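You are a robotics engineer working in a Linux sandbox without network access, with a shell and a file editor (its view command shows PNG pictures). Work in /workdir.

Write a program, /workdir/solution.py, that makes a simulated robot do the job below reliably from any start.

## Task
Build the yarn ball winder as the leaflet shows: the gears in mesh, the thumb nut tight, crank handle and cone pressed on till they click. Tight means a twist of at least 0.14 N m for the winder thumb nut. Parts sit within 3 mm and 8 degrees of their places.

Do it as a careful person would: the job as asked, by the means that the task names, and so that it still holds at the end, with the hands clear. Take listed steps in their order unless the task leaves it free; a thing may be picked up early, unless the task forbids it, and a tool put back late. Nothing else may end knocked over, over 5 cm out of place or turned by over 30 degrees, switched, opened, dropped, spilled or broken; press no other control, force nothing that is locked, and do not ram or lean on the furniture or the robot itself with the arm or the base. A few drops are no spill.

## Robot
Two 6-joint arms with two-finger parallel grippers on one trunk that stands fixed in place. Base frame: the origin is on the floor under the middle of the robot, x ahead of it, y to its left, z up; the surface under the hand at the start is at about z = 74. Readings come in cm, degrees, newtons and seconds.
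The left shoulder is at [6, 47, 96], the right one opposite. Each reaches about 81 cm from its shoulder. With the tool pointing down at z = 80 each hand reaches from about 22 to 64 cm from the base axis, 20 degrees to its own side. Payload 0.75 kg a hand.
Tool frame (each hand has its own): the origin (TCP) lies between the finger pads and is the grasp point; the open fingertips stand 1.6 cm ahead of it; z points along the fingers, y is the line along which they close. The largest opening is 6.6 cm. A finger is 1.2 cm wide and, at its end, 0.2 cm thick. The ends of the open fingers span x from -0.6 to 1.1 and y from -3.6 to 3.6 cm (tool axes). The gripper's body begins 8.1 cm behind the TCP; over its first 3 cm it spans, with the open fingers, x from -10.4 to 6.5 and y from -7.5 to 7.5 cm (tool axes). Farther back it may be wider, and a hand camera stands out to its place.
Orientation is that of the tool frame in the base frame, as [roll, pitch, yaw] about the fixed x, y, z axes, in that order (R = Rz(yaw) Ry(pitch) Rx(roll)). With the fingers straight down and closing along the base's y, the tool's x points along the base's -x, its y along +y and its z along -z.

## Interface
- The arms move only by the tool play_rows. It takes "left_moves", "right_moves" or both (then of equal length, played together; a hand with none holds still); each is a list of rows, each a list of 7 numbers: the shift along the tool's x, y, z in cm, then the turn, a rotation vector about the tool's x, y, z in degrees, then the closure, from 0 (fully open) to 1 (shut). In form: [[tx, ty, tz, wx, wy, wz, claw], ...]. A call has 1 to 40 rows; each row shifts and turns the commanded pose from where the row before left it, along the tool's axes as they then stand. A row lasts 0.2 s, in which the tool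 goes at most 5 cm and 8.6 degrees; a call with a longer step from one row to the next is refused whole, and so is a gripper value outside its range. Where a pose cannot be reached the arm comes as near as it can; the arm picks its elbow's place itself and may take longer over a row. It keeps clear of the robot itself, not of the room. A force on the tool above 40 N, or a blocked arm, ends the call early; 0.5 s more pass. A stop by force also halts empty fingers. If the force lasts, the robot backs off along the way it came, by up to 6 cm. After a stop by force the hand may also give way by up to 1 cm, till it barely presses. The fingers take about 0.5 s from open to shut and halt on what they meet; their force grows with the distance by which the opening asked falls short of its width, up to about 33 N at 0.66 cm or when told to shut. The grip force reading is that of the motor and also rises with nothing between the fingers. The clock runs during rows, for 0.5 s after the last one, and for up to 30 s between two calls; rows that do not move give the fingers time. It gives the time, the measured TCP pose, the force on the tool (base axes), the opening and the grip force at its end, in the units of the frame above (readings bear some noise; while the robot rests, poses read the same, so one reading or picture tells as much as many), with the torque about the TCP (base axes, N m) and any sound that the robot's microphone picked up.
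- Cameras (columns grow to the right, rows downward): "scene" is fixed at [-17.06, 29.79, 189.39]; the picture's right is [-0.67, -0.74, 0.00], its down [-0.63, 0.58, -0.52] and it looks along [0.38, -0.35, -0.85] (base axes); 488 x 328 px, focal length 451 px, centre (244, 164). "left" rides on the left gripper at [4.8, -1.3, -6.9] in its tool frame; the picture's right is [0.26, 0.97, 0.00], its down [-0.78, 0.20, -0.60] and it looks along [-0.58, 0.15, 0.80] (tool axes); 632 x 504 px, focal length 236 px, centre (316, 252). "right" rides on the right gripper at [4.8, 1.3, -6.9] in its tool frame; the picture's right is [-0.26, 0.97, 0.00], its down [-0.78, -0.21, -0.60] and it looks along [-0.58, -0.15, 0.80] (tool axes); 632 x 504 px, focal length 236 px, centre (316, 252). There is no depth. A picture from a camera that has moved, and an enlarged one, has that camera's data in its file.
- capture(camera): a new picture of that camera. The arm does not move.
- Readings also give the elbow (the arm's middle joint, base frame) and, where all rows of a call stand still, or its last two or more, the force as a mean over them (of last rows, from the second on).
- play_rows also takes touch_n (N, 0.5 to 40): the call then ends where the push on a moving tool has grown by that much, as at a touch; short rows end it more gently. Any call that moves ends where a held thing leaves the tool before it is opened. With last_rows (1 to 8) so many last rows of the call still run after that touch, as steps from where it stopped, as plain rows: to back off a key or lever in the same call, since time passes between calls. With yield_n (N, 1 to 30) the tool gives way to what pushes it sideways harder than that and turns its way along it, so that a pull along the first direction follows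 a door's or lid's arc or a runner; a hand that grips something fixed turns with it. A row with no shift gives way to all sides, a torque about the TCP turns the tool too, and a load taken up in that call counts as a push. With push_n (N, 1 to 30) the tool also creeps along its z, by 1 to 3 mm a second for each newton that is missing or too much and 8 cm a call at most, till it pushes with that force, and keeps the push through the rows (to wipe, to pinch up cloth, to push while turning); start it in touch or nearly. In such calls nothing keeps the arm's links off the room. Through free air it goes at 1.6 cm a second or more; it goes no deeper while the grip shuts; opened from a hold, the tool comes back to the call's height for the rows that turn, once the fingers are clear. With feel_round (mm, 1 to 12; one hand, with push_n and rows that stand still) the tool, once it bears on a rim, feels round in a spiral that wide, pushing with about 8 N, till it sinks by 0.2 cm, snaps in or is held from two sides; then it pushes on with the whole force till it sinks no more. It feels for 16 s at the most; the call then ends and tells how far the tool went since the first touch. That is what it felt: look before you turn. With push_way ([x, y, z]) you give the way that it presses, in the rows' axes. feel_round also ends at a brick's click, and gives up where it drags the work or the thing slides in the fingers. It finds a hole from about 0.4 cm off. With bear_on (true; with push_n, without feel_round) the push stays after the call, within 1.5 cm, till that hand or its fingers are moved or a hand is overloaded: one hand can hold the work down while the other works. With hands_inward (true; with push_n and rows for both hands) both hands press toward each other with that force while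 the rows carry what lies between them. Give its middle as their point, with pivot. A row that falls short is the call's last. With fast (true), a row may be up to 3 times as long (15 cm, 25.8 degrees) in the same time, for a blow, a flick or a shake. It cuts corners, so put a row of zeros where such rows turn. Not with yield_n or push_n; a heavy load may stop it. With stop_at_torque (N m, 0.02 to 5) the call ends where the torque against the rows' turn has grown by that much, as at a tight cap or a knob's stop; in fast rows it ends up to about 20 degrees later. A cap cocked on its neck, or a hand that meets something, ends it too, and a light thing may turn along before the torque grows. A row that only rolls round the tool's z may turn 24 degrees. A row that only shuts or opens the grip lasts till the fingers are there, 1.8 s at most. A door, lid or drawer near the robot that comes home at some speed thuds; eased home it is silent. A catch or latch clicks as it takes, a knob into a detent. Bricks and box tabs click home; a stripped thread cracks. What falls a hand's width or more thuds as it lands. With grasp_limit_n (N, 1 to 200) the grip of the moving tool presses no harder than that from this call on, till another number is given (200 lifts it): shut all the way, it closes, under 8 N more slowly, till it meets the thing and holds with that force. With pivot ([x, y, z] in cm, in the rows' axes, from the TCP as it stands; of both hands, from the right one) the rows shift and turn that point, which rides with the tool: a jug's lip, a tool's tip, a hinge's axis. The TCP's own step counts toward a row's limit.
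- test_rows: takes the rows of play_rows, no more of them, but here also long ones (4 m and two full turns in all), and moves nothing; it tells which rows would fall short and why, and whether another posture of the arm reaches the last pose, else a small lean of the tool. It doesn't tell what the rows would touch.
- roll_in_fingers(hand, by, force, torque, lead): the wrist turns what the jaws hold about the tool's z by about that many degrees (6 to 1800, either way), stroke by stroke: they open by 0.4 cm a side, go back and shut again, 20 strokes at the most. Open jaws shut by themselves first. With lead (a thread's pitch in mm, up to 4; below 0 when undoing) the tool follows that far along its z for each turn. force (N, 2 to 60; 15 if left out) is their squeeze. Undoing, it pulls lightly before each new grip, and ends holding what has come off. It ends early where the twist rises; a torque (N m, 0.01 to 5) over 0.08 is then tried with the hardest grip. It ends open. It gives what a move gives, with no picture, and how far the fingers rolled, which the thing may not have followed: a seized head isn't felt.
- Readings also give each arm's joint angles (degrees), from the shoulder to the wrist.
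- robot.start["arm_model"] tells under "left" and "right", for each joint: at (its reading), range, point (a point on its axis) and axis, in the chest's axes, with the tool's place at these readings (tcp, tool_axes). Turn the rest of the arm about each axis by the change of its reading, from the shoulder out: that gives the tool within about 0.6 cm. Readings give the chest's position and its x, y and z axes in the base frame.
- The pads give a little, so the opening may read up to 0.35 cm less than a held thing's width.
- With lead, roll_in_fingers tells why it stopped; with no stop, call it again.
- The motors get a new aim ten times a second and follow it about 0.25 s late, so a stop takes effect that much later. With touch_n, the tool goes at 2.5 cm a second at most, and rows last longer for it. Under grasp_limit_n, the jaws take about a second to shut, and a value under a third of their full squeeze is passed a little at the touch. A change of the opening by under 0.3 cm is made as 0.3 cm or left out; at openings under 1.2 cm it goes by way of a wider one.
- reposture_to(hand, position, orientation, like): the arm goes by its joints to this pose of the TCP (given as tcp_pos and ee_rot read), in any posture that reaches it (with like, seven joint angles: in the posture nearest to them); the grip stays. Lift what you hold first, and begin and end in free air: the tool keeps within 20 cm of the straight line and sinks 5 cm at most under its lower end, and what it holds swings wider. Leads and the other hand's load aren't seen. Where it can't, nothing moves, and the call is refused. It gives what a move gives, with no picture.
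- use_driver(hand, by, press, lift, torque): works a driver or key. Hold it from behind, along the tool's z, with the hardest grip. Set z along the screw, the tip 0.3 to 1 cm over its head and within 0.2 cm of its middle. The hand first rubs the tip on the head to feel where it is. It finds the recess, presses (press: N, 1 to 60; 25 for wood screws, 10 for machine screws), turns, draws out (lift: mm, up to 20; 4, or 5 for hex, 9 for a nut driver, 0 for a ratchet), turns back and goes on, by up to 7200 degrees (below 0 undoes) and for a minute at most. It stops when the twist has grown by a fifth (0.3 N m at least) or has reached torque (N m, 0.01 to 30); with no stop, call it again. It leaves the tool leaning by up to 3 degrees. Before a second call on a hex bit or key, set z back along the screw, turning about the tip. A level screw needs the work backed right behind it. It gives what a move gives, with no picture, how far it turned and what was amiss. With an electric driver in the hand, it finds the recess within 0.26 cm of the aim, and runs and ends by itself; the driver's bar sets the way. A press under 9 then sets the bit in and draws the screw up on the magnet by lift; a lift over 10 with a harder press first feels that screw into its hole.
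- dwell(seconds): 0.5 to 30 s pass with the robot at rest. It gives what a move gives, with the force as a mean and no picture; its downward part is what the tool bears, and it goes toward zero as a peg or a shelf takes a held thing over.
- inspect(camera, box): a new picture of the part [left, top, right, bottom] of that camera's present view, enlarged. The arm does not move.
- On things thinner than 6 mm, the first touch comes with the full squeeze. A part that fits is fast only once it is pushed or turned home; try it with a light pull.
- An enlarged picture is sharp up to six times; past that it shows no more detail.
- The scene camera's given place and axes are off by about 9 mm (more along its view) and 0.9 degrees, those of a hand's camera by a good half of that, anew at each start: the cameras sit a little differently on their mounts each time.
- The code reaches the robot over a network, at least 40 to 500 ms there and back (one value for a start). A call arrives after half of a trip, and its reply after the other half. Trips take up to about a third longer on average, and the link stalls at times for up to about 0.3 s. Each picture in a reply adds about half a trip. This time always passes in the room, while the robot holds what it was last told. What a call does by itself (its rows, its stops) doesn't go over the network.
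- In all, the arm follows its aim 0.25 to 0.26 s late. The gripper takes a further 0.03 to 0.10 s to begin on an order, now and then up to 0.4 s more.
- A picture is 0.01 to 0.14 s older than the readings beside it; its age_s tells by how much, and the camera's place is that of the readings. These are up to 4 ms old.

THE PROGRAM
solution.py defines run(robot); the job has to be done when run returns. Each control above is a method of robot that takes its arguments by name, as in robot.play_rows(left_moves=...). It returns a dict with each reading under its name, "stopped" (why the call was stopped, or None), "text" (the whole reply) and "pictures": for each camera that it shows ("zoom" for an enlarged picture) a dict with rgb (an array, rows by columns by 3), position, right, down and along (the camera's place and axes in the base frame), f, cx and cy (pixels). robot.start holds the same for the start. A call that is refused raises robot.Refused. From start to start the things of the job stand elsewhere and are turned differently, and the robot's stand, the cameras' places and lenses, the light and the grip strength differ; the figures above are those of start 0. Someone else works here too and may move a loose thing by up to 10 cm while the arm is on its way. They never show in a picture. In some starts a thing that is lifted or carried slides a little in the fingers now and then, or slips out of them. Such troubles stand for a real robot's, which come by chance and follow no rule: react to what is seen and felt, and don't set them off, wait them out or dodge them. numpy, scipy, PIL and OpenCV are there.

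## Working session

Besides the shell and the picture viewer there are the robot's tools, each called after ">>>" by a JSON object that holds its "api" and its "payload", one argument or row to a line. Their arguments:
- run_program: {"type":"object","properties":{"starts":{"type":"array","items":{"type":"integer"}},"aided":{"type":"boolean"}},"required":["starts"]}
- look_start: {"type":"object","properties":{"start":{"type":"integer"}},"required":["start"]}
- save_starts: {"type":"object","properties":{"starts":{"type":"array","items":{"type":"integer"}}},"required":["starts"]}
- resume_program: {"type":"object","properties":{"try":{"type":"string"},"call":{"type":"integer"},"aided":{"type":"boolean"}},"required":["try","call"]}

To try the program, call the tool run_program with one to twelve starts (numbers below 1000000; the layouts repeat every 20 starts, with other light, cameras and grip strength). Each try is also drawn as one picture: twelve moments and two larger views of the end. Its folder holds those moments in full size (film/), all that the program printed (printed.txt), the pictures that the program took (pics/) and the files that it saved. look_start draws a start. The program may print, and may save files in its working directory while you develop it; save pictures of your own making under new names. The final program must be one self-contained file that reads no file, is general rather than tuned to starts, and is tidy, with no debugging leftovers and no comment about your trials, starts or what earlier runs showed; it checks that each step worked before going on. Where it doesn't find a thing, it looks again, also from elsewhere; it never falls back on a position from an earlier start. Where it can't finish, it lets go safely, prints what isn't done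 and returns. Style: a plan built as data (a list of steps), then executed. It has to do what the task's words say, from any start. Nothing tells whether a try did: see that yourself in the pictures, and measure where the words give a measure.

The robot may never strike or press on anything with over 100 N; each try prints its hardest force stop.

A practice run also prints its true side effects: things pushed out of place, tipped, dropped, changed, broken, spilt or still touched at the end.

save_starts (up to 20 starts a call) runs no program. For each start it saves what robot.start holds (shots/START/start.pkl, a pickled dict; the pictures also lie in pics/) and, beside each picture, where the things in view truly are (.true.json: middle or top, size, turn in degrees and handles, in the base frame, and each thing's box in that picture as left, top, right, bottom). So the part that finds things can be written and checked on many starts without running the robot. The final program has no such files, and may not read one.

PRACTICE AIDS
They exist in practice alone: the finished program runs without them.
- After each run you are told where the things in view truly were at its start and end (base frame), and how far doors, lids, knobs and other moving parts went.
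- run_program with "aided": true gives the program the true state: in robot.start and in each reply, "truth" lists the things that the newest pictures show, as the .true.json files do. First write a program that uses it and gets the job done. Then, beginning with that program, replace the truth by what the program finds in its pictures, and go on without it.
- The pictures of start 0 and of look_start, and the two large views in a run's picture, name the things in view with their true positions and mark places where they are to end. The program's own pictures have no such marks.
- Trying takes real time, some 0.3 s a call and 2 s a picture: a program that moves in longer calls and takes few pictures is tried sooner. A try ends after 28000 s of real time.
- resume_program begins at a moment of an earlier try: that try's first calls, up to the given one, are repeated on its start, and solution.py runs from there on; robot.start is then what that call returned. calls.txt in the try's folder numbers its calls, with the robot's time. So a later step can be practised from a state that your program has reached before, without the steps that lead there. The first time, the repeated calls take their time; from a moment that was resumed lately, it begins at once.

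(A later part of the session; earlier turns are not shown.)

View /workdir/runs/031_start60/film.png

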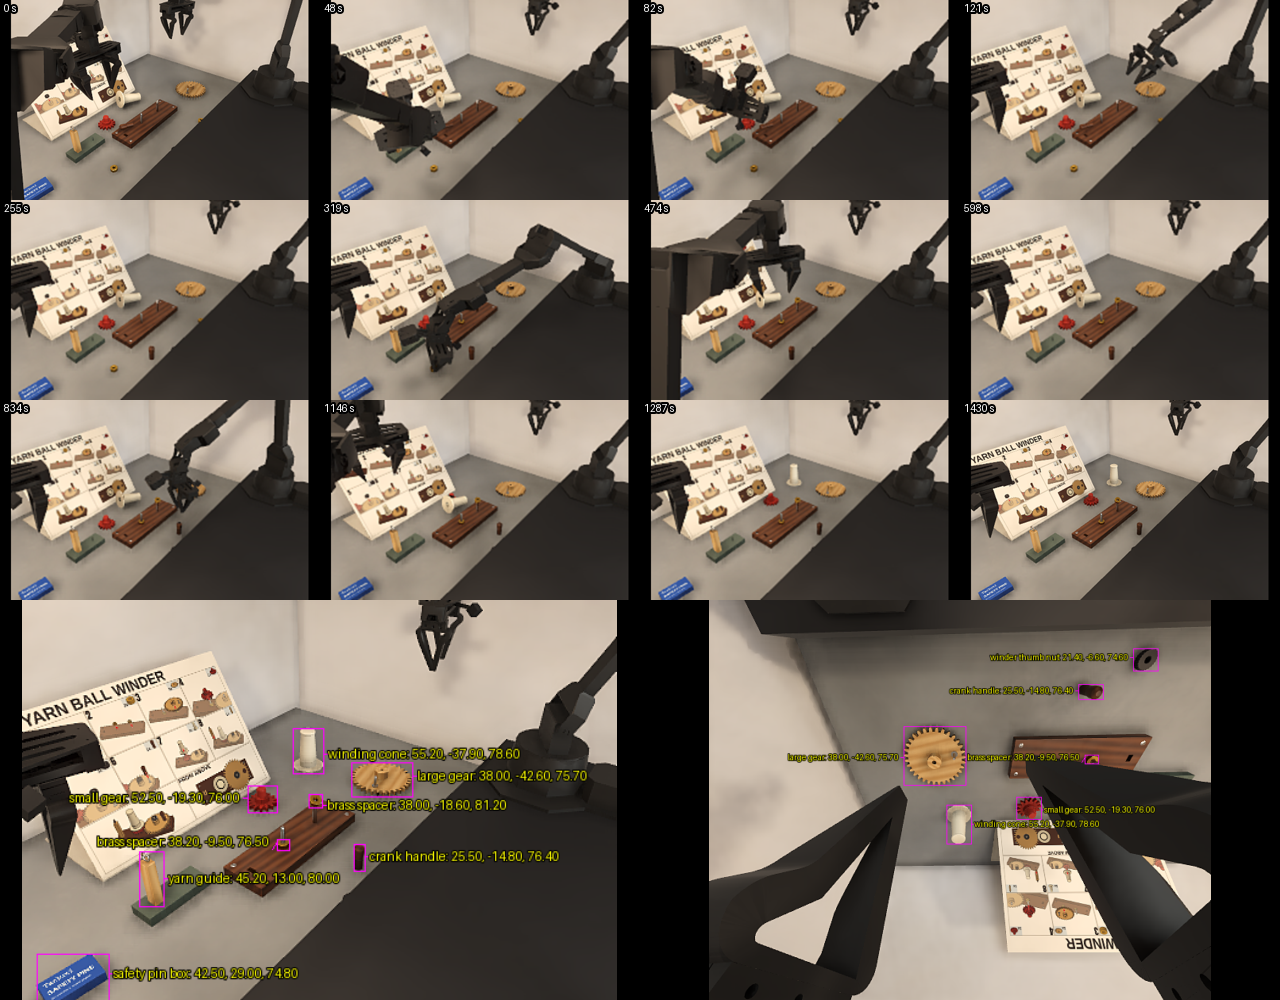

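```bash
cd /workdir && ls && wc -l m/*.py && cat build.sh && cat m/a_geometry.py m/b_shapes.py
```

```text
__pycache__
armfit.py
base1.pkl
base2.pkl
build.sh
cal.pkl
calib.py
dv.py
dv2.py
dv3.py
e1.py
e2.py
e3.py
ed.py
ev.sh
fing.pkl
m
m_ctx4
m_ctx5
m_ctx6
map.py
mkres.py
mont.py
nt.sh
parts0.py
pics
runs
shots
solution.py
src
start0
t1.py
t10.py
t11.py
t12.py
t13.py
t14.py
t15.py
t16.py
t17.py
t18.py
t2.py
t20.py
t21.out
t21.py
t22.py
t22b.py
t23.py
t24.py
t25.py
t25b.py
t25c.py
t26.py
t27.py
t28.py
t3.py
t30.py
t31.py
t32.py
t33.py
t34.py
t35.py
t36.py
t37.py
t38.py
t39.py
t4.py
t40.py
t41.py
t42.py
t43.py
t44.py
t45.py
t46.py
t5.py
t50.py
t51.py
t52.py
t53.py
t54.py
t55.py
t56.py
t57.py
t58.py
t6.py
t7.py
t8.py
t9.py
tab.py
tq.py
tr.py
v
worlds.pkl
x_dev.py
x_drop.py
x_main.py
x_run1.py
x_run2.py
x_run3.py
x_run4.py
x_run5.py
x_run6.py
x_run7.py
x_run8.py
x_run9.py
x_state.py
x_survey.py
   118 m/a_geometry.py
   235 m/b_shapes.py
   192 m/c_arm.py
   162 m/d_vision.py
   128 m/e_things.py
   253 m/f_finding.py
   120 m/g_bench.py
   176 m/h_looking.py
   300 m/i_planning.py
   314 m/j_handling.py
   107 m/k_fastening.py
    52 m/l_steps.py
    50 m/w_plan.py
  2207 total
#!/bin/bash
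# usage: build.sh [extra files...]  -> solution.py
cd /workdir && cat m/[a-w]_*.py "$@" > solution.py && python -m py_compile solution.py
"""Builds the yarn ball winder.

Both hand cameras survey the table. Every thing is found by its colour and then measured by
laying a model of its edges over the picture. The fixed base of the winder doubles as the
target on which the arms and their cameras are calibrated. PLAN, at the end, lists the steps.

Lengths are in cm, angles in radians, poses are 4 x 4 matrices in the robot's base frame.
"""
from collections import namedtuple
from functools import cache
from itertools import product

import cv2
import numpy as np
from scipy.spatial import ConvexHull
from scipy.spatial.transform import Rotation

DEG = np.pi / 180
TABLE = 74.0
UP = np.array([0.0, 0.0, 1.0])


class Setback(Exception):
    """An attempt did not work out; the step may be tried again."""


# ---------------------------------------------------------------- geometry

def rot_x(a):
    c, s = np.cos(a), np.sin(a)
    return np.array([[1, 0, 0], [0, c, -s], [0, s, c]])


def rot_y(a):
    c, s = np.cos(a), np.sin(a)
    return np.array([[c, 0, s], [0, 1, 0], [-s, 0, c]])


def rot_z(a):
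    c, s = np.cos(a), np.sin(a)
    return np.array([[c, -s, 0], [s, c, 0], [0, 0, 1]])


def turn_matrix(vector):
    return cv2.Rodrigues(np.array(vector, float))[0]


def turn_vector(matrix):
    return Rotation.from_matrix(matrix).as_rotvec()


def frame(turn=np.eye(3), place=(0, 0, 0)):
    pose = np.eye(4)
    pose[:3, :3], pose[:3, 3] = turn, place
    return pose


def invert(pose):
    return frame(pose[:3, :3].T, -pose[:3, :3].T @ pose[:3, 3])


def apply(pose, points):
    return np.asarray(points, float) @ pose[:3, :3].T + pose[:3, 3]


def shifted(pose, by):
    return frame(place=by) @ pose


def backed(tool, by):
    """The tool pose drawn back along its fingers."""
    return tool @ frame(place=(0, 0, -by))


def twist(step, centre):
    """The motion that turns by step[3:] about centre and then shifts by step[:3]."""
    turn = turn_matrix(step[3:])
    return frame(turn, centre - turn @ centre + step[:3])


def difference(goal, start, centre):
    """The twist about centre that takes start to goal."""
    motion = goal @ invert(start)
    return np.r_[apply(motion, centre) - centre, turn_vector(motion[:3, :3])]


def unit(vectors):
    return vectors / np.maximum(np.linalg.norm(vectors, axis=-1, keepdims=True), 1e-12)


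def tilt_of(pose):
    return np.arccos(np.clip(pose[2, 2], -1, 1))


def heading_of(pose):
    return np.arctan2(pose[1, 0], pose[0, 0])


def around(count):
    return np.arange(count) * 2 * np.pi / count


def circle(radius, z, count, at=(0, 0)):
    a = around(count)
    return np.c_[at[0] + radius * np.cos(a), at[1] + radius * np.sin(a), np.full(count, z)]


def spread(shift, turn, axes=np.eye(3)):
    """Weight matrix of a pose that is known to these deviations (cm, degrees) along the axes."""
    deviations = np.r_[np.broadcast_to(shift, 3), np.broadcast_to(turn, 3) * DEG]
    both = np.kron(np.eye(2), axes)
    return both @ np.diag(deviations ** -2.0) @ both.T


def hand_pose(place, heading, tilt):
    """Fingers down, leaning by tilt towards heading (both in degrees), camera on the near side."""
    return frame(rot_z(heading * DEG) @ rot_y(np.pi - tilt * DEG), place)


# ---------------------------------------------------------------- models of the things

class Shape:
    """Convex solids, together with the edges that a camera can see on them."""

    def __init__(self):
        self.faces = []
        self.corners = np.zeros((0, 3))
        self.points = np.zeros((0, 3))
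        self.tangents = np.zeros((0, 3))
        self.bulges = np.zeros(0)
        self.flanks = np.zeros((0, 6))

    @property
    def middle(self):
        return (self.corners.min(0) + self.corners.max(0)) / 2

    @property
    def radius(self):
        return np.linalg.norm(self.corners - self.middle, axis=1).max()

    def solid(self, corners):
        self.faces.append(np.unique(ConvexHull(corners).equations.round(5), axis=0))
        self.corners = np.r_[self.corners, corners]
        return self

    def box(self, xs, ys, zs):
        return self.solid([[x, y, z] for x in xs for y in ys for z in zs])

    def lathe(self, profile, at=(0, 0), outline=5):
        """A turned body from (radius, z) pairs, with that many outline points for each stretch."""
        for (r0, z0), (r1, z1) in zip(profile, profile[1:]):
            if z1 > z0:
                self.solid(np.r_[circle(r0, z0, 16, at), circle(r1, z1, 16, at)])
                for t in (np.arange(outline) + 0.5) / max(outline, 1):
                    row = [*at, r0 + (r1 - r0) * t, z0 + (z1 - z0) * t, (r1 - r0) / (z1 - z0)]
                    self.flanks = np.r_[self.flanks, [row + [-1], row + [1]]]
        return self

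    def edge(self, points, tangents, bulge=0.0):
        """With a bulge, the points are the core of a wire, whose outline is seen that far to one side."""
        self.points = np.r_[self.points, points]
        self.tangents = np.r_[self.tangents, unit(tangents)]
        self.bulges = np.r_[self.bulges, np.broadcast_to(bulge, len(points))]
        return self

    def loop(self, points, bulge=0.0):
        return self.edge(points, np.roll(points, -1, 0) - np.roll(points, 1, 0), bulge)

    def ring(self, radius, z, count=32, at=(0, 0)):
        return self.loop(circle(radius, z, count, at))

    def line(self, a, b, count):
        a, b = np.array(a, float), np.array(b, float)
        return self.edge(a + np.outer((np.arange(count) + 0.5) / count, b - a), np.tile(b - a, (count, 1)))

    def rectangle(self, xs, ys, z, counts):
        for x in xs:
            self.line((x, ys[0], z), (x, ys[1], z), counts[1])
        for y in ys:
            self.line((xs[0], y, z), (xs[1], y, z), counts[0])
        return self

    def teeth(self, count, profile, z):
        """The outline of gear teeth, from (radius, half width) pairs."""
        for angle in around(count):
            for side in (-1, 1):
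                flank = np.array([[r, side * w, z] for r, w in profile]) @ rot_z(angle).T
                for a, b in zip(flank, flank[1:]):
                    self.line(a, b, 1)
            self.edge([rot_z(angle) @ [profile[-1][0], 0, z]], rot_z(angle)[:, 1:2].T)
        return self

    def add(self, other, pose):
        """Takes in another shape that stands upright at this pose."""
        for faces in other.faces:
            normals = faces[:, :3] @ pose[:3, :3].T
            self.faces.append(np.c_[normals, faces[:, 3] - normals @ pose[:3, 3]])
        self.corners = np.r_[self.corners, apply(pose, other.corners)]
        flanks = other.flanks.copy()
        flanks[:, [0, 1, 3]] = apply(pose, flanks[:, [0, 1, 3]])
        self.flanks = np.r_[self.flanks, flanks]
        return self.edge(apply(pose, other.points), other.tangents @ pose[:3, :3].T, other.bulges)

    def outline(self, eye):
        """Points and tangents of the edges, and of the turned bodies' outlines as seen from eye."""
        at, (radius, z, slope, side) = self.flanks[:, :2], self.flanks[:, 2:].T
        towards = eye[:2] - at
        cosine = (radius + slope * (eye[2] - z)) / np.linalg.norm(towards, axis=1)
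        angle = np.arctan2(towards[:, 1], towards[:, 0]) + side * np.arccos(np.clip(cosine, -1, 1))
        out = np.c_[np.cos(angle), np.sin(angle)]
        real = abs(cosine) < 1
        points = np.c_[at + out * radius[:, None], z]
        tangents = unit(np.c_[out * slope[:, None], np.ones(len(z))])
        edges = self.points + self.bulges[:, None] * unit(np.cross(self.tangents, eye - self.points))
        return np.r_[edges, points[real]], np.r_[self.tangents, tangents[real]]

    def hides(self, points, eye, margin=-0.01):
        """Which of the points the solids, grown by margin, hide from the eye."""
        hidden = np.zeros(len(points), bool)
        for faces in self.faces:
            a = points @ faces[:, :3].T + faces[:, 3] - margin
            b = faces[:, :3] @ eye + faces[:, 3] - margin
            crossing = a / np.where(a == b, 1e-9, a - b)
            enter = np.where((a > 0) & (b < 0), crossing, 0).max(1)
            leave = np.where((a < 0) & (b > 0), crossing, 1).min(1)
            hidden |= (enter < leave) & ~((a > 0) & (b > 0)).any(1)
        return hidden

    def distance(self, points):
        return np.min([(points @ faces[:, :3].T + faces[:, 3]).max(1) for faces in self.faces], axis=0)


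DECK = 2.0
PLAIN_AXLE, THREADED_AXLE, MORTISE = (-3.025, 0), (6.21, 0), (-11.22, 0)
CRANK_PIN = (4.43, 0)


def base_shape():
    xs, ys = (-13.5, 13.5), (-4.5, 4.5)
    shape = Shape().box(xs, ys, (0, DECK)).rectangle(xs, ys, DECK, (36, 14)).rectangle(xs, ys, 0, (16, 8))
    for x in (-12.25, 12.25):
        for y in (-3.32, 3.32):
            shape.ring(0.44, DECK + 0.02, 10, (x, y))
    shape.rectangle((MORTISE[0] - 0.44, MORTISE[0] + 0.44), (-0.74, 0.74), DECK, (3, 4))
    for at, top, plain in ((PLAIN_AXLE, 4.17, 4.0), (THREADED_AXLE, 5.1, 3.8)):
        shape.lathe([(0.39, DECK), (0.39, DECK + plain)], at, 8)
        shape.lathe([(0.39, DECK + plain), (0.39, DECK + top - 0.1)], at, 0)
        shape.ring(0.29, DECK + top, 10, at).ring(0.39, DECK, 10, at)
    return shape


def spacer_shape():
    shape = Shape().lathe([(1.1, 0), (1.1, 0.93)], outline=4).lathe([(1.1, 0.93), (1.03, 1)], outline=0)
    return shape.ring(1.1, 0.07).ring(1.1, 0.93).ring(1.03, 1).ring(0.506, 1, 24).ring(0.506, 0, 24)


def nut_shape():
    """The rim has 24 lobes; its edge points lie on the crests and in the troughs by turns."""
    shape = Shape().lathe([(0.8, 0), (0.8, 0.36), (1.36, 0.36), (1.36, 1.22)], outline=0)
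    radii = np.tile([1.43, 1.37], 24)
    return shape.ring(radii, 0.36, 48).ring(radii, 1.22, 48).ring(0.52, 1.3, 24).ring(0.76, 0, 24)


def small_gear_shape():
    shape = Shape().lathe([(3.15, 0), (3.15, 1)], outline=0)
    shape.teeth(14, [(2.28, 0.3), (2.6, 0.324), (2.85, 0.268), (3.15, 0.104)], 1)
    shape.lathe([(1.6, 1), (1.6, 2.15), (0.95, 2.15), (0.95, 3.45)], outline=4)
    shape.lathe([(1.02, 3.6), (0.85, 4)], outline=0)
    return shape.ring(1.6, 1).ring(1.6, 2.15).ring(0.95, 2.15, 20).ring(0.85, 4, 24)


def large_gear_shape():
    shape = Shape().lathe([(6.75, 0), (6.75, 1)], outline=0)
    shape.teeth(32, [(5.88, 0.31), (6.2, 0.32), (6.45, 0.27), (6.75, 0.1)], 1)
    shape.lathe([(1.5, 1), (1.5, 2.75)], outline=6).ring(1.5, 1).ring(1.5, 2.75, 40).ring(0.41, 2.75, 20)
    shape.lathe([(0.7, 1), (0.7, 1.2)], CRANK_PIN, 0).lathe([(0.29, 1.2), (0.29, 3.4)], CRANK_PIN, 8)
    return shape.ring(0.7, 1.2, 20, CRANK_PIN).ring(0.22, 3.4, 8, CRANK_PIN)


def crank_shape():
    shape = Shape().lathe([(0.79, 0), (0.79, 2.37)], outline=10)
    shape.lathe([(0.79, 2.37), (0.96, 3.5), (0.95, 4.3), (0.42, 4.9)], outline=4)
    return shape.ring(0.79, 0, 24).ring(0.79, 2.37, 16).ring(0.42, 4.9, 12).ring(0.39, 0, 12)


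def cone_shape():
    shape = Shape().lathe([(3.5, 0), (3.5, 0.31)], outline=0).lathe([(2, 0.31), (2, 1.76)], outline=3)
    shape.lathe([(2, 1.76), (1.57, 8.32)], outline=18).lathe([(1.57, 8.32), (1.7, 8.58), (1.7, 8.9)], outline=1)
    return shape.ring(3.5, 0, 48).ring(3.5, 0.31, 48).ring(2, 0.31, 24).ring(1.62, 9, 28).ring(1.15, 0, 20)


def guide_shape():
    """The origin lies in the shoulder above the tenon; a wire eye stands on the top."""
    xs, ys, top, tenon = (-0.79, 0.79), (-0.99, 0.99), 8.0, ((-0.36, 0.36), (-0.7, 0.7))
    shape = Shape().box(xs, ys, (0, top)).rectangle(xs, ys, top, (4, 4)).rectangle(xs, ys, 0, (8, 10))
    shape.box(*tenon, (-1.6, 0)).rectangle(*tenon, -1.6, (4, 8)).box((-0.005, 0.005), (-0.9, 0.9), (top, 9.9))
    for x in xs:
        for y in ys:
            shape.line((x, y, 0), (x, y, top), 16)
    eye = circle(0.78, 0, 14)[:, [2, 0, 1]] + 9 * UP
    return shape.loop(eye, 0.13).loop(eye, -0.13)


def holder_shape():
    xs, ys = (-6, 6), (-2.4, 2.4)
    shape = Shape().box(xs, ys, (0, 1.8)).rectangle(xs, ys, 1.8, (22, 10)).rectangle(xs, ys, 0, (10, 5))
    return shape.lathe([(0.27, 1.8), (0.27, 3.2)], (3, 0), 3)


def leaflet_shape():
    """A tent card; its face looks along -y."""
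    foot, ridge = [[x, y, 0] for x in (-21, 21) for y in (-9.65, 9.65)], [[-21, 0, 26.5], [21, 0, 26.5]]
    shape = Shape().solid(foot + ridge).line(foot[0], foot[2], 30)
    return shape.line(foot[0], (-21, -6.4, 9), 12).line(foot[2], (21, -6.4, 9), 12)


def finger_edges(opening):
    """The outline of the fingertips as the hand's own camera sees it."""
    shape = Shape().box((-1, 1), (-1, 1), (-1, 1))
    shape.faces = []
    for side in (-1, 1):
        near, far, outer = [np.array([x, side * (opening / 2 + y), 1.6])
                            for x, y in ((0.87, -0.01), (-0.1, -0.01), (0.87, 0.21))]
        shape.line(near, far, 8).line(far, far + 3 * np.array([-0.353, side * 0.098, -1]), 16)
        shape.line(outer, outer + 3 * np.array([0.205, side * 0.434, -1]), 16)
    return shape


def finger_solids(opening):
    """What the fingers hide from the hand's own camera."""
    shape = Shape()
    sections = ((1.6, -0.1, 0.87, 0.0, 0.21), (-4.0, -2.3, 2.4, 0.4, 2.9), (-9.0, -2.5, 2.6, 0.4, 3.6))
    for side in (-1, 1):
        shape.solid([[x, side * (opening / 2 + y), z] for z, x0, x1, y0, y1 in sections
                     for x in (x0, x1) for y in (y0, y1)])
    return shape


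@cache
def hand_points(opening):
    """Points on the fingers and the gripper's body, each with the room that it needs: x, y, z, room."""
    points = []
    for back in (0, 0.4, 0.8, 1.3, 1.9, 2.6, 3.4, 4.3, 5.3, 6.5, 8):
        for x in np.linspace(max(-0.6 - 0.27 * back, -2.6), 0.9 + 0.21 * back, 3 if back < 3 else 5):
            for y in np.linspace(0.1 * min(back, 4), 0.3 + 0.43 * back, 2 if back < 3 else 4):
                points += [[x, side * (opening / 2 + y), 1.6 - back, 0.08 + 0.05 * back] for side in (-1, 1)]
    for box in (((-3.5, 3.5), (-7.5, 7.5), (-11, -8.1)), ((-10.4, -3.5), (-3, 3), (-14, -8.1)),
                ((3.5, 6.5), (-2.5, 2.5), (-11, -6.5)), ((-3.5, 3.5), (-3.5, 3.5), (-22, -12))):
        xs, ys, zs = [np.linspace(low, high, int((high - low) / 1.4) + 2) for low, high in box]
        points += [[x, y, z, 0.4] for x in xs for y in ys for z in zs
                   if x in box[0] or y in box[1] or z in box[2]]
    return np.array(points)
```

```bash
cd /workdir && cat m/c_arm.py m/g_bench.py
```

```text
# ---------------------------------------------------------------- the arms

UPPER_ARM, FOREARM, HAND, ELBOW_BEND = 30.585, 30.0, 19.98, 11.227 * DEG
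JOINT_LOW = np.array([-150, -95, 24, -168, 10, -168]) * DEG
JOINT_HIGH = np.array([150, 69, 165, 168, 120, 168]) * DEG
FULL_OPENING = 6.6


def chain(shoulder, q):
    """The place and axis of each of the six joints, and the tool's pose."""
    waist = rot_z(q[0])
    elbow = shoulder + UPPER_ARM * (waist @ rot_y(q[1] + ELBOW_BEND))[:, 2]
    forearm = waist @ rot_y(q[1] + q[2])
    wrist = elbow + FOREARM * forearm[:, 2]
    rolled = forearm @ rot_z(q[3])
    tool = rolled @ rot_y(q[4]) @ rot_z(q[5])
    places = np.array([shoulder, shoulder, elbow, wrist, wrist, wrist])
    axes = np.array([UP, waist[:, 1], waist[:, 1], forearm[:, 2], rolled[:, 1], tool[:, 2]])
    return places, axes, frame(tool, wrist + HAND * tool[:, 2])


def joints_for(shoulder, poses):
    """Joint angles for a pose or a stack of poses; the arm comes out straight where it is too short."""
    turn = poses[..., :3, :3]
    wrist = poses[..., :3, 3] - HAND * turn[..., 2] - shoulder
    reach = np.clip(np.linalg.norm(wrist, axis=-1), 1, UPPER_ARM + FOREARM - 1e-9)
    waist = np.arctan2(wrist[..., 1], wrist[..., 0])
    lift = (np.arctan2(np.hypot(wrist[..., 0], wrist[..., 1]), wrist[..., 2]) - ELBOW_BEND
            - np.arccos((UPPER_ARM ** 2 + reach ** 2 - FOREARM ** 2) / (2 * UPPER_ARM * reach)))
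    elbow = np.arccos((reach ** 2 - UPPER_ARM ** 2 - FOREARM ** 2) / (2 * UPPER_ARM * FOREARM)) + ELBOW_BEND
    forearm = Rotation.from_euler("ZY", np.stack([waist, lift + elbow], -1)).as_matrix()
    rest = np.swapaxes(forearm, -1, -2) @ turn
    return np.stack([waist, lift, elbow, np.arctan2(rest[..., 1, 2], rest[..., 0, 2]),
                     np.arccos(np.clip(rest[..., 2, 2], -1, 1)),
                     np.arctan2(rest[..., 2, 1], -rest[..., 2, 0])], -1)


def joint_room(q):
    """How far the nearest joint is from the end of its usable range."""
    return np.minimum(q - JOINT_LOW, JOINT_HIGH - q).min(-1)


def gravity_load(shoulder, q):
    """The torque of the arm's own weight on each joint, in N m."""
    places, axes, tool = chain(shoulder, q)
    elbow, wrist = places[2], places[3]
    load = np.zeros(6)
    for mass, centre, joints in ((0.8, 0.35 * shoulder + 0.65 * elbow, 2), (0.73, 0.37 * elbow + 0.63 * wrist, 3),
                                 (0.73, apply(tool, (-0.9, 0, -10.3)), 6)):
        lever = (centre - places[:joints]) / 100
        load[:joints] += 9.81 * mass * (axes[:joints, 1] * lever[:, 0] - axes[:joints, 0] * lever[:, 1])
    return load


class Arm:
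    """One arm: what its readings mean, and how its soft joints are brought to a pose.

    errors holds the joints' offsets (6), their give under the arm's weight (6), and the twist
    of the camera on its mount (6).
    lag is reading minus order for each joint when it last moved up (row 0) or down (row 1).
    """

    def __init__(self, robot, side):
        self.robot, self.side = robot, side
        self.shoulder = np.array(robot.start["chest position"]) + [6, 47 if side == "left" else -47, 0]
        self.errors = np.zeros(18)
        self.lag = np.array([[-0.15, 0.25, 0.05, -0.08, -0.2, -0.2], [0.18, 1.6, 0.5, 0.12, 0.35, 0.2]]) * DEG
        self.falling = np.zeros(6, bool)
        self.claw, self.held, self.heard = 0.0, None, ""
        self.read(robot.start)
        self.order = self.joints
        picture = robot.start["pictures"][side]
        self.given_mount = invert(chain(self.shoulder, self.joints)[2]) @ camera_of(picture)
        self.focal, self.picture_size = picture["f"], np.array(np.shape(picture["rgb"])[1::-1])

    def read(self, reply):
        turn = Rotation.from_euler("xyz", reply[self.side + "_ee_rot"], degrees=True).as_matrix()
        self.joints = joints_for(self.shoulder, frame(turn, reply[self.side + "_tcp_pos"]))
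        self.opening = reply[self.side + "_gripper_width"]
        self.heard += str(reply.get("heard") or "")
        self.reply = reply

    def misreading(self, q, errors):
        return errors[:6] + errors[6:12] * gravity_load(self.shoulder, q)

    def tool_at(self, q, errors):
        return chain(self.shoulder, q + self.misreading(q, errors))[2]

    def mount(self, errors):
        return twist(errors[12:], self.given_mount[:3, 3]) @ self.given_mount

    @property
    def pose(self):
        """Where the tool truly is."""
        return self.tool_at(self.joints, self.errors)

    def joints_at(self, pose):
        """The joint readings at which the tool truly has this pose."""
        q = joints_for(self.shoulder, pose)
        return q - self.misreading(q - self.misreading(q, self.errors), self.errors)

    def rows_to(self, orders):
        """Rows that lead through the ordered joint angles, each within the limits of one row."""
        rows, last = [], self.order
        for order in orders:
            for count in range(1, 60):
                poses = [chain(self.shoulder, last + (order - last) * k / count)[2] for k in range(count + 1)]
                steps = [invert(a) @ b for a, b in zip(poses, poses[1:])]
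                steps = np.array([np.r_[step[:3, 3], turn_vector(step[:3, :3]) / DEG] for step in steps])
                if (np.linalg.norm(steps.reshape(-1, 2, 3), axis=2) < (4.8, 8.4)).all():
                    break
            rows += [[*map(float, step), self.claw] for step in steps]
            last = order
        return rows

    def play(self, orders, rest=1):
        rows, short = self.rows_to(orders) + [[0.0] * 6 + [self.claw]] * rest, False
        for first in range(0, len(rows), 40):
            self.read(self.robot.play_rows(**{self.side + "_moves": rows[first:first + 40]}))
            short |= "out of reach" in self.reply["text"]
            if self.reply["stopped"]:
                why = self.reply["stopped"]
                self.anchor()
                raise Setback(f"the {self.side} arm {why}")
        if short:
            self.anchor()
        elif len(orders):
            self.order = orders[-1]

    def anchor(self):
        """Makes the commanded pose known again by ordering the pose that the arm already has."""
        self.order = self.joints
        try:
            self.read(self.robot.reposture_to(hand=self.side, position=list(self.reply[self.side + "_tcp_pos"]),
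                                              orientation=list(self.reply[self.side + "_ee_rot"])))
        except self.robot.Refused:
            pass

    def follow(self, path, rest=1):
        """Leads the joint readings along the path, ordering each joint ahead by its friction."""
        orders, last = [], self.joints
        for q in path:
            moves = abs(q - last) > 0.05 * DEG
            self.falling = np.where(moves, q < last, self.falling)
            last = np.where(moves, q, last)
            orders.append(q - np.where(self.falling, self.lag[1], self.lag[0]))
        self.play(orders, rest)

    def learn_lag(self):
        """Call this after a gentle move through free air."""
        surprise = self.joints - self.order - np.where(self.falling, self.lag[1], self.lag[0])
        self.lag += np.clip(surprise, -DEG, DEG) * np.where([~self.falling, self.falling], 0.8, 0.4)
        self.lag[1] = np.maximum(self.lag[1], self.lag[0] + 0.1 * DEG)

    def glide(self, goal, step=1.0, rest=1):
        """Moves the tool along a straight line, step cm a row."""
        start = self.pose
        way = difference(goal, start, start[:3, 3])
        count = int(max(np.linalg.norm(way[:3]) / step, np.linalg.norm(way[3:]) / (4 * DEG))) + 1
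        shares = np.r_[np.arange(1, count) / count, 1 - 0.3 / count, 1]
        path = np.array([self.joints_at(twist(way * share, start[:3, 3]) @ start) for share in shares])
        if joint_room(path).min() < -6 * DEG:
            raise Setback(f"the {self.side} arm cannot reach that far")
        self.follow(path, rest)

    def settle(self, goal, point=(0, 0, 0), within=0.05, tries=5, step=1.0):
        """Glides to the goal through free air and corrects until the given point of the tool is there."""
        for _ in range(tries):
            self.glide(goal, step)
            self.learn_lag()
            miss = apply(self.pose, point) - apply(goal, point)
            if np.hypot(*miss[:2]) < within and abs(miss[2]) < 2 * within:
                break

    def roll(self, angle, step, **stop):
        """Turns the wrist alone, by step a row; returns whether a stop ended the turn."""
        count = int(np.ceil(abs(angle) / step))
        rows = [[0.0] * 5 + [float(angle / count / DEG), self.claw]] * count + [[0.0] * 6 + [self.claw]]
        self.read(self.robot.play_rows(**{self.side + "_moves": rows}, **stop))
        self.order = self.joints if self.reply["stopped"] else self.order + np.r_[np.zeros(5), angle]
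        return bool(self.reply["stopped"])

    def push(self, force):
        """Presses straight down with that force."""
        self.read(self.robot.play_rows(**{self.side + "_moves": [[0.0] * 6 + [self.claw]] * 8},
                                       push_n=force, push_way=[float(share) for share in -self.pose[2, :3]]))

    def grip(self, opening):
        self.claw = float(np.clip(1 - opening / FULL_OPENING, 0, 1))
        self.play([], rest=2)



# ---------------------------------------------------------------- moving among the things

WALL = -62.0
LOW_FLOOR, HIGH_FLOOR = TABLE - 0.3, TABLE + 12
ROBOT_DECK = Kind("robot's deck", Shape().box((-20, 18.5), (-62, 62), (80.5, 83.5)), None, 0, UPRIGHT)
PARKING = {"left": hand_pose((27, 33, 106), -15, 0), "right": hand_pose((27, -36, 106), 15, 0)}
TRAVEL_LEVELS = (0, 79, 81, 83, 86, 90, 95, 100, 106)

# back: how far the hand first draws back along its fingers. aside: how far the way is then shifted.
# The room around the hand has to grow by widening for each cm that it is from either end, up to margin.
Detour = namedtuple("Detour", "back aside widening margin")
PLAIN_WAYS = [Detour(back, np.zeros(3), widening, 1) for back in (0, 8) for widening in (0.2, 0.03)]
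ALL_WAYS = PLAIN_WAYS + [Detour(0, aside, 0.03, margin) for margin in (0.4, 0.1)
                         for aside in np.r_[np.zeros((1, 3)), circle(8, 0, 4)]]


class Bench:
    """The two arms and everything that is known to stand around them.

    arm is the one at work. The hands stay above floor, which is high while things are being sought.
    edge is the x at which the table begins. mirages are the places where a part was sought in vain.
    home is where the calibration put the base; each close look at the base may shift it a little from there.
    """

    def __init__(self, robot):
        self.robot = robot
        self.arms = [Arm(robot, "right"), Arm(robot, "left")]
        self.things = [Thing(ROBOT_DECK, frame())]
        self.floor = HIGH_FLOOR
        self.base = self.home = self.edge = self.lost = None
        self.mirages = []

    def named(self, name):
        return [thing for thing in self.things if thing.name == name]

    def others(self, *left_out):
        return [thing for thing in self.things if thing not in left_out]

    def loose(self, kind=None):
        return [thing for thing in self.things if thing.kind.grips and not thing.fitted and kind in (None, thing.kind)]

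    def lose(self, part):
        """Forgets where the part is, but for a hint as to where to look first."""
        part.put(part.pose)
        self.lost = part
        self.mirages.append(part)
        self.things = self.others(part, *self.named(HOLDER.name) * (part.kind is GUIDE))

    def room(self, tools, points, left_out=()):
        """For each tool pose, by how much the points (x, y, z, room needed) stay clear of everything."""
        places = np.einsum("kij,nj->kni", tools[:, :3, :3], points[:, :3]) + tools[:, None, :3, 3]
        gaps = np.minimum(places[..., 2] - self.floor, places[..., 1] - WALL)
        for thing in self.others(*left_out):
            local = apply(invert(thing.pose), places)
            near = ((local > thing.shape.corners.min(0) - 3) & (local < thing.shape.corners.max(0) + 3)).all(-1)
            if near.any():
                gaps[near] = np.minimum(gaps[near], thing.shape.distance(local[near]))
        return np.minimum(gaps - points[:, 3], 2).min(1)

    def route(self, arm, start, goal, points, left_out=(), detours=PLAIN_WAYS):
        """The lowest clear way between two tool poses, as joint angles at its corners; or None."""
        ends = np.array([start, goal])
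        at_ends = self.room(ends, points, left_out) - 0.15
        for (back, aside, widening, margin), level in product(detours, TRAVEL_LEVELS):
            if 0 < level < ends[:, 2, 3].min():
                continue
            drawn_back = backed(start, back)
            raised = [shifted(pose, aside + UP * max(level - pose[2, 3], 0)) for pose in (drawn_back, goal)]
            middle = [np.clip(arm.joints_at(pose), JOINT_LOW, JOINT_HIGH) for pose in (drawn_back, *raised)]
            corners = [arm.joints_at(start), *middle, arm.joints_at(goal)]
            tools = np.array([arm.tool_at(q, arm.errors) for q in eased(corners, 1.5 * DEG)])
            gone = np.linalg.norm(tools[:, None, :3, 3] - ends[:, :3, 3], axis=2)
            if (self.room(tools, points, left_out) >= np.minimum((at_ends + widening * gone).min(1), margin)).all():
                return corners
        return None

    def travel(self, arm, goal):
        """Takes the hand, with whatever it holds, to the goal; the other hand gets out of its way first."""
        for other in self.arms:
            if other is not arm and np.linalg.norm((other.pose - PARKING[other.side])[:3, 3]) > 4:
                self.arm = other
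                self.go(other, PARKING[other.side])
        self.arm = arm
        self.go(arm, goal)

    def go(self, arm, goal):
        points = moving_points(round(arm.opening, 1), arm.held, arm.held and arm.held.local)
        corners = self.route(arm, arm.pose, goal, points, [arm.held], ALL_WAYS)
        if corners is None:
            raise Setback(f"the {arm.side} hand has no clear way")
        arm.follow(eased(corners, (3 if arm.held else 4) * DEG), rest=2)
        arm.learn_lag()


def eased(corners, step):
    """Joint angles along the corners, about step apart, slowing down at each corner."""
    path = [corners[0]]
    for a, b in zip(corners, corners[1:]):
        span = abs((b - a) * [1, 1, 1, 0.6, 0.6, 0.5]).max()
        if span > 0.05 * DEG:
            shares = np.linspace(0, 1, int(span / step) + 4)[1:]
            path += [a + (b - a) * share ** 2 * (3 - 2 * share) for share in shares]
    return path


def moving_points(opening, held=None, local=None):
    """The points of the hand, and of the thing that it holds at the pose local."""
    if held is None:
        return hand_points(opening)
    skin = apply(local, np.r_[held.shape.corners, held.shape.points])
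    return np.r_[hand_points(opening), np.c_[skin, np.zeros(len(skin))]]


def strain(q):
    """The cost of a posture: it rises near the ends of the joints' ranges, and is infinite beyond them."""
    room = np.minimum(q - JOINT_LOW, JOINT_HIGH - q).clip(-DEG) / DEG
    return np.where(room.min(-1) > -1, (np.exp(-room / 10) + 8 * np.exp(-room / 1.5)).sum(-1), np.inf)
```

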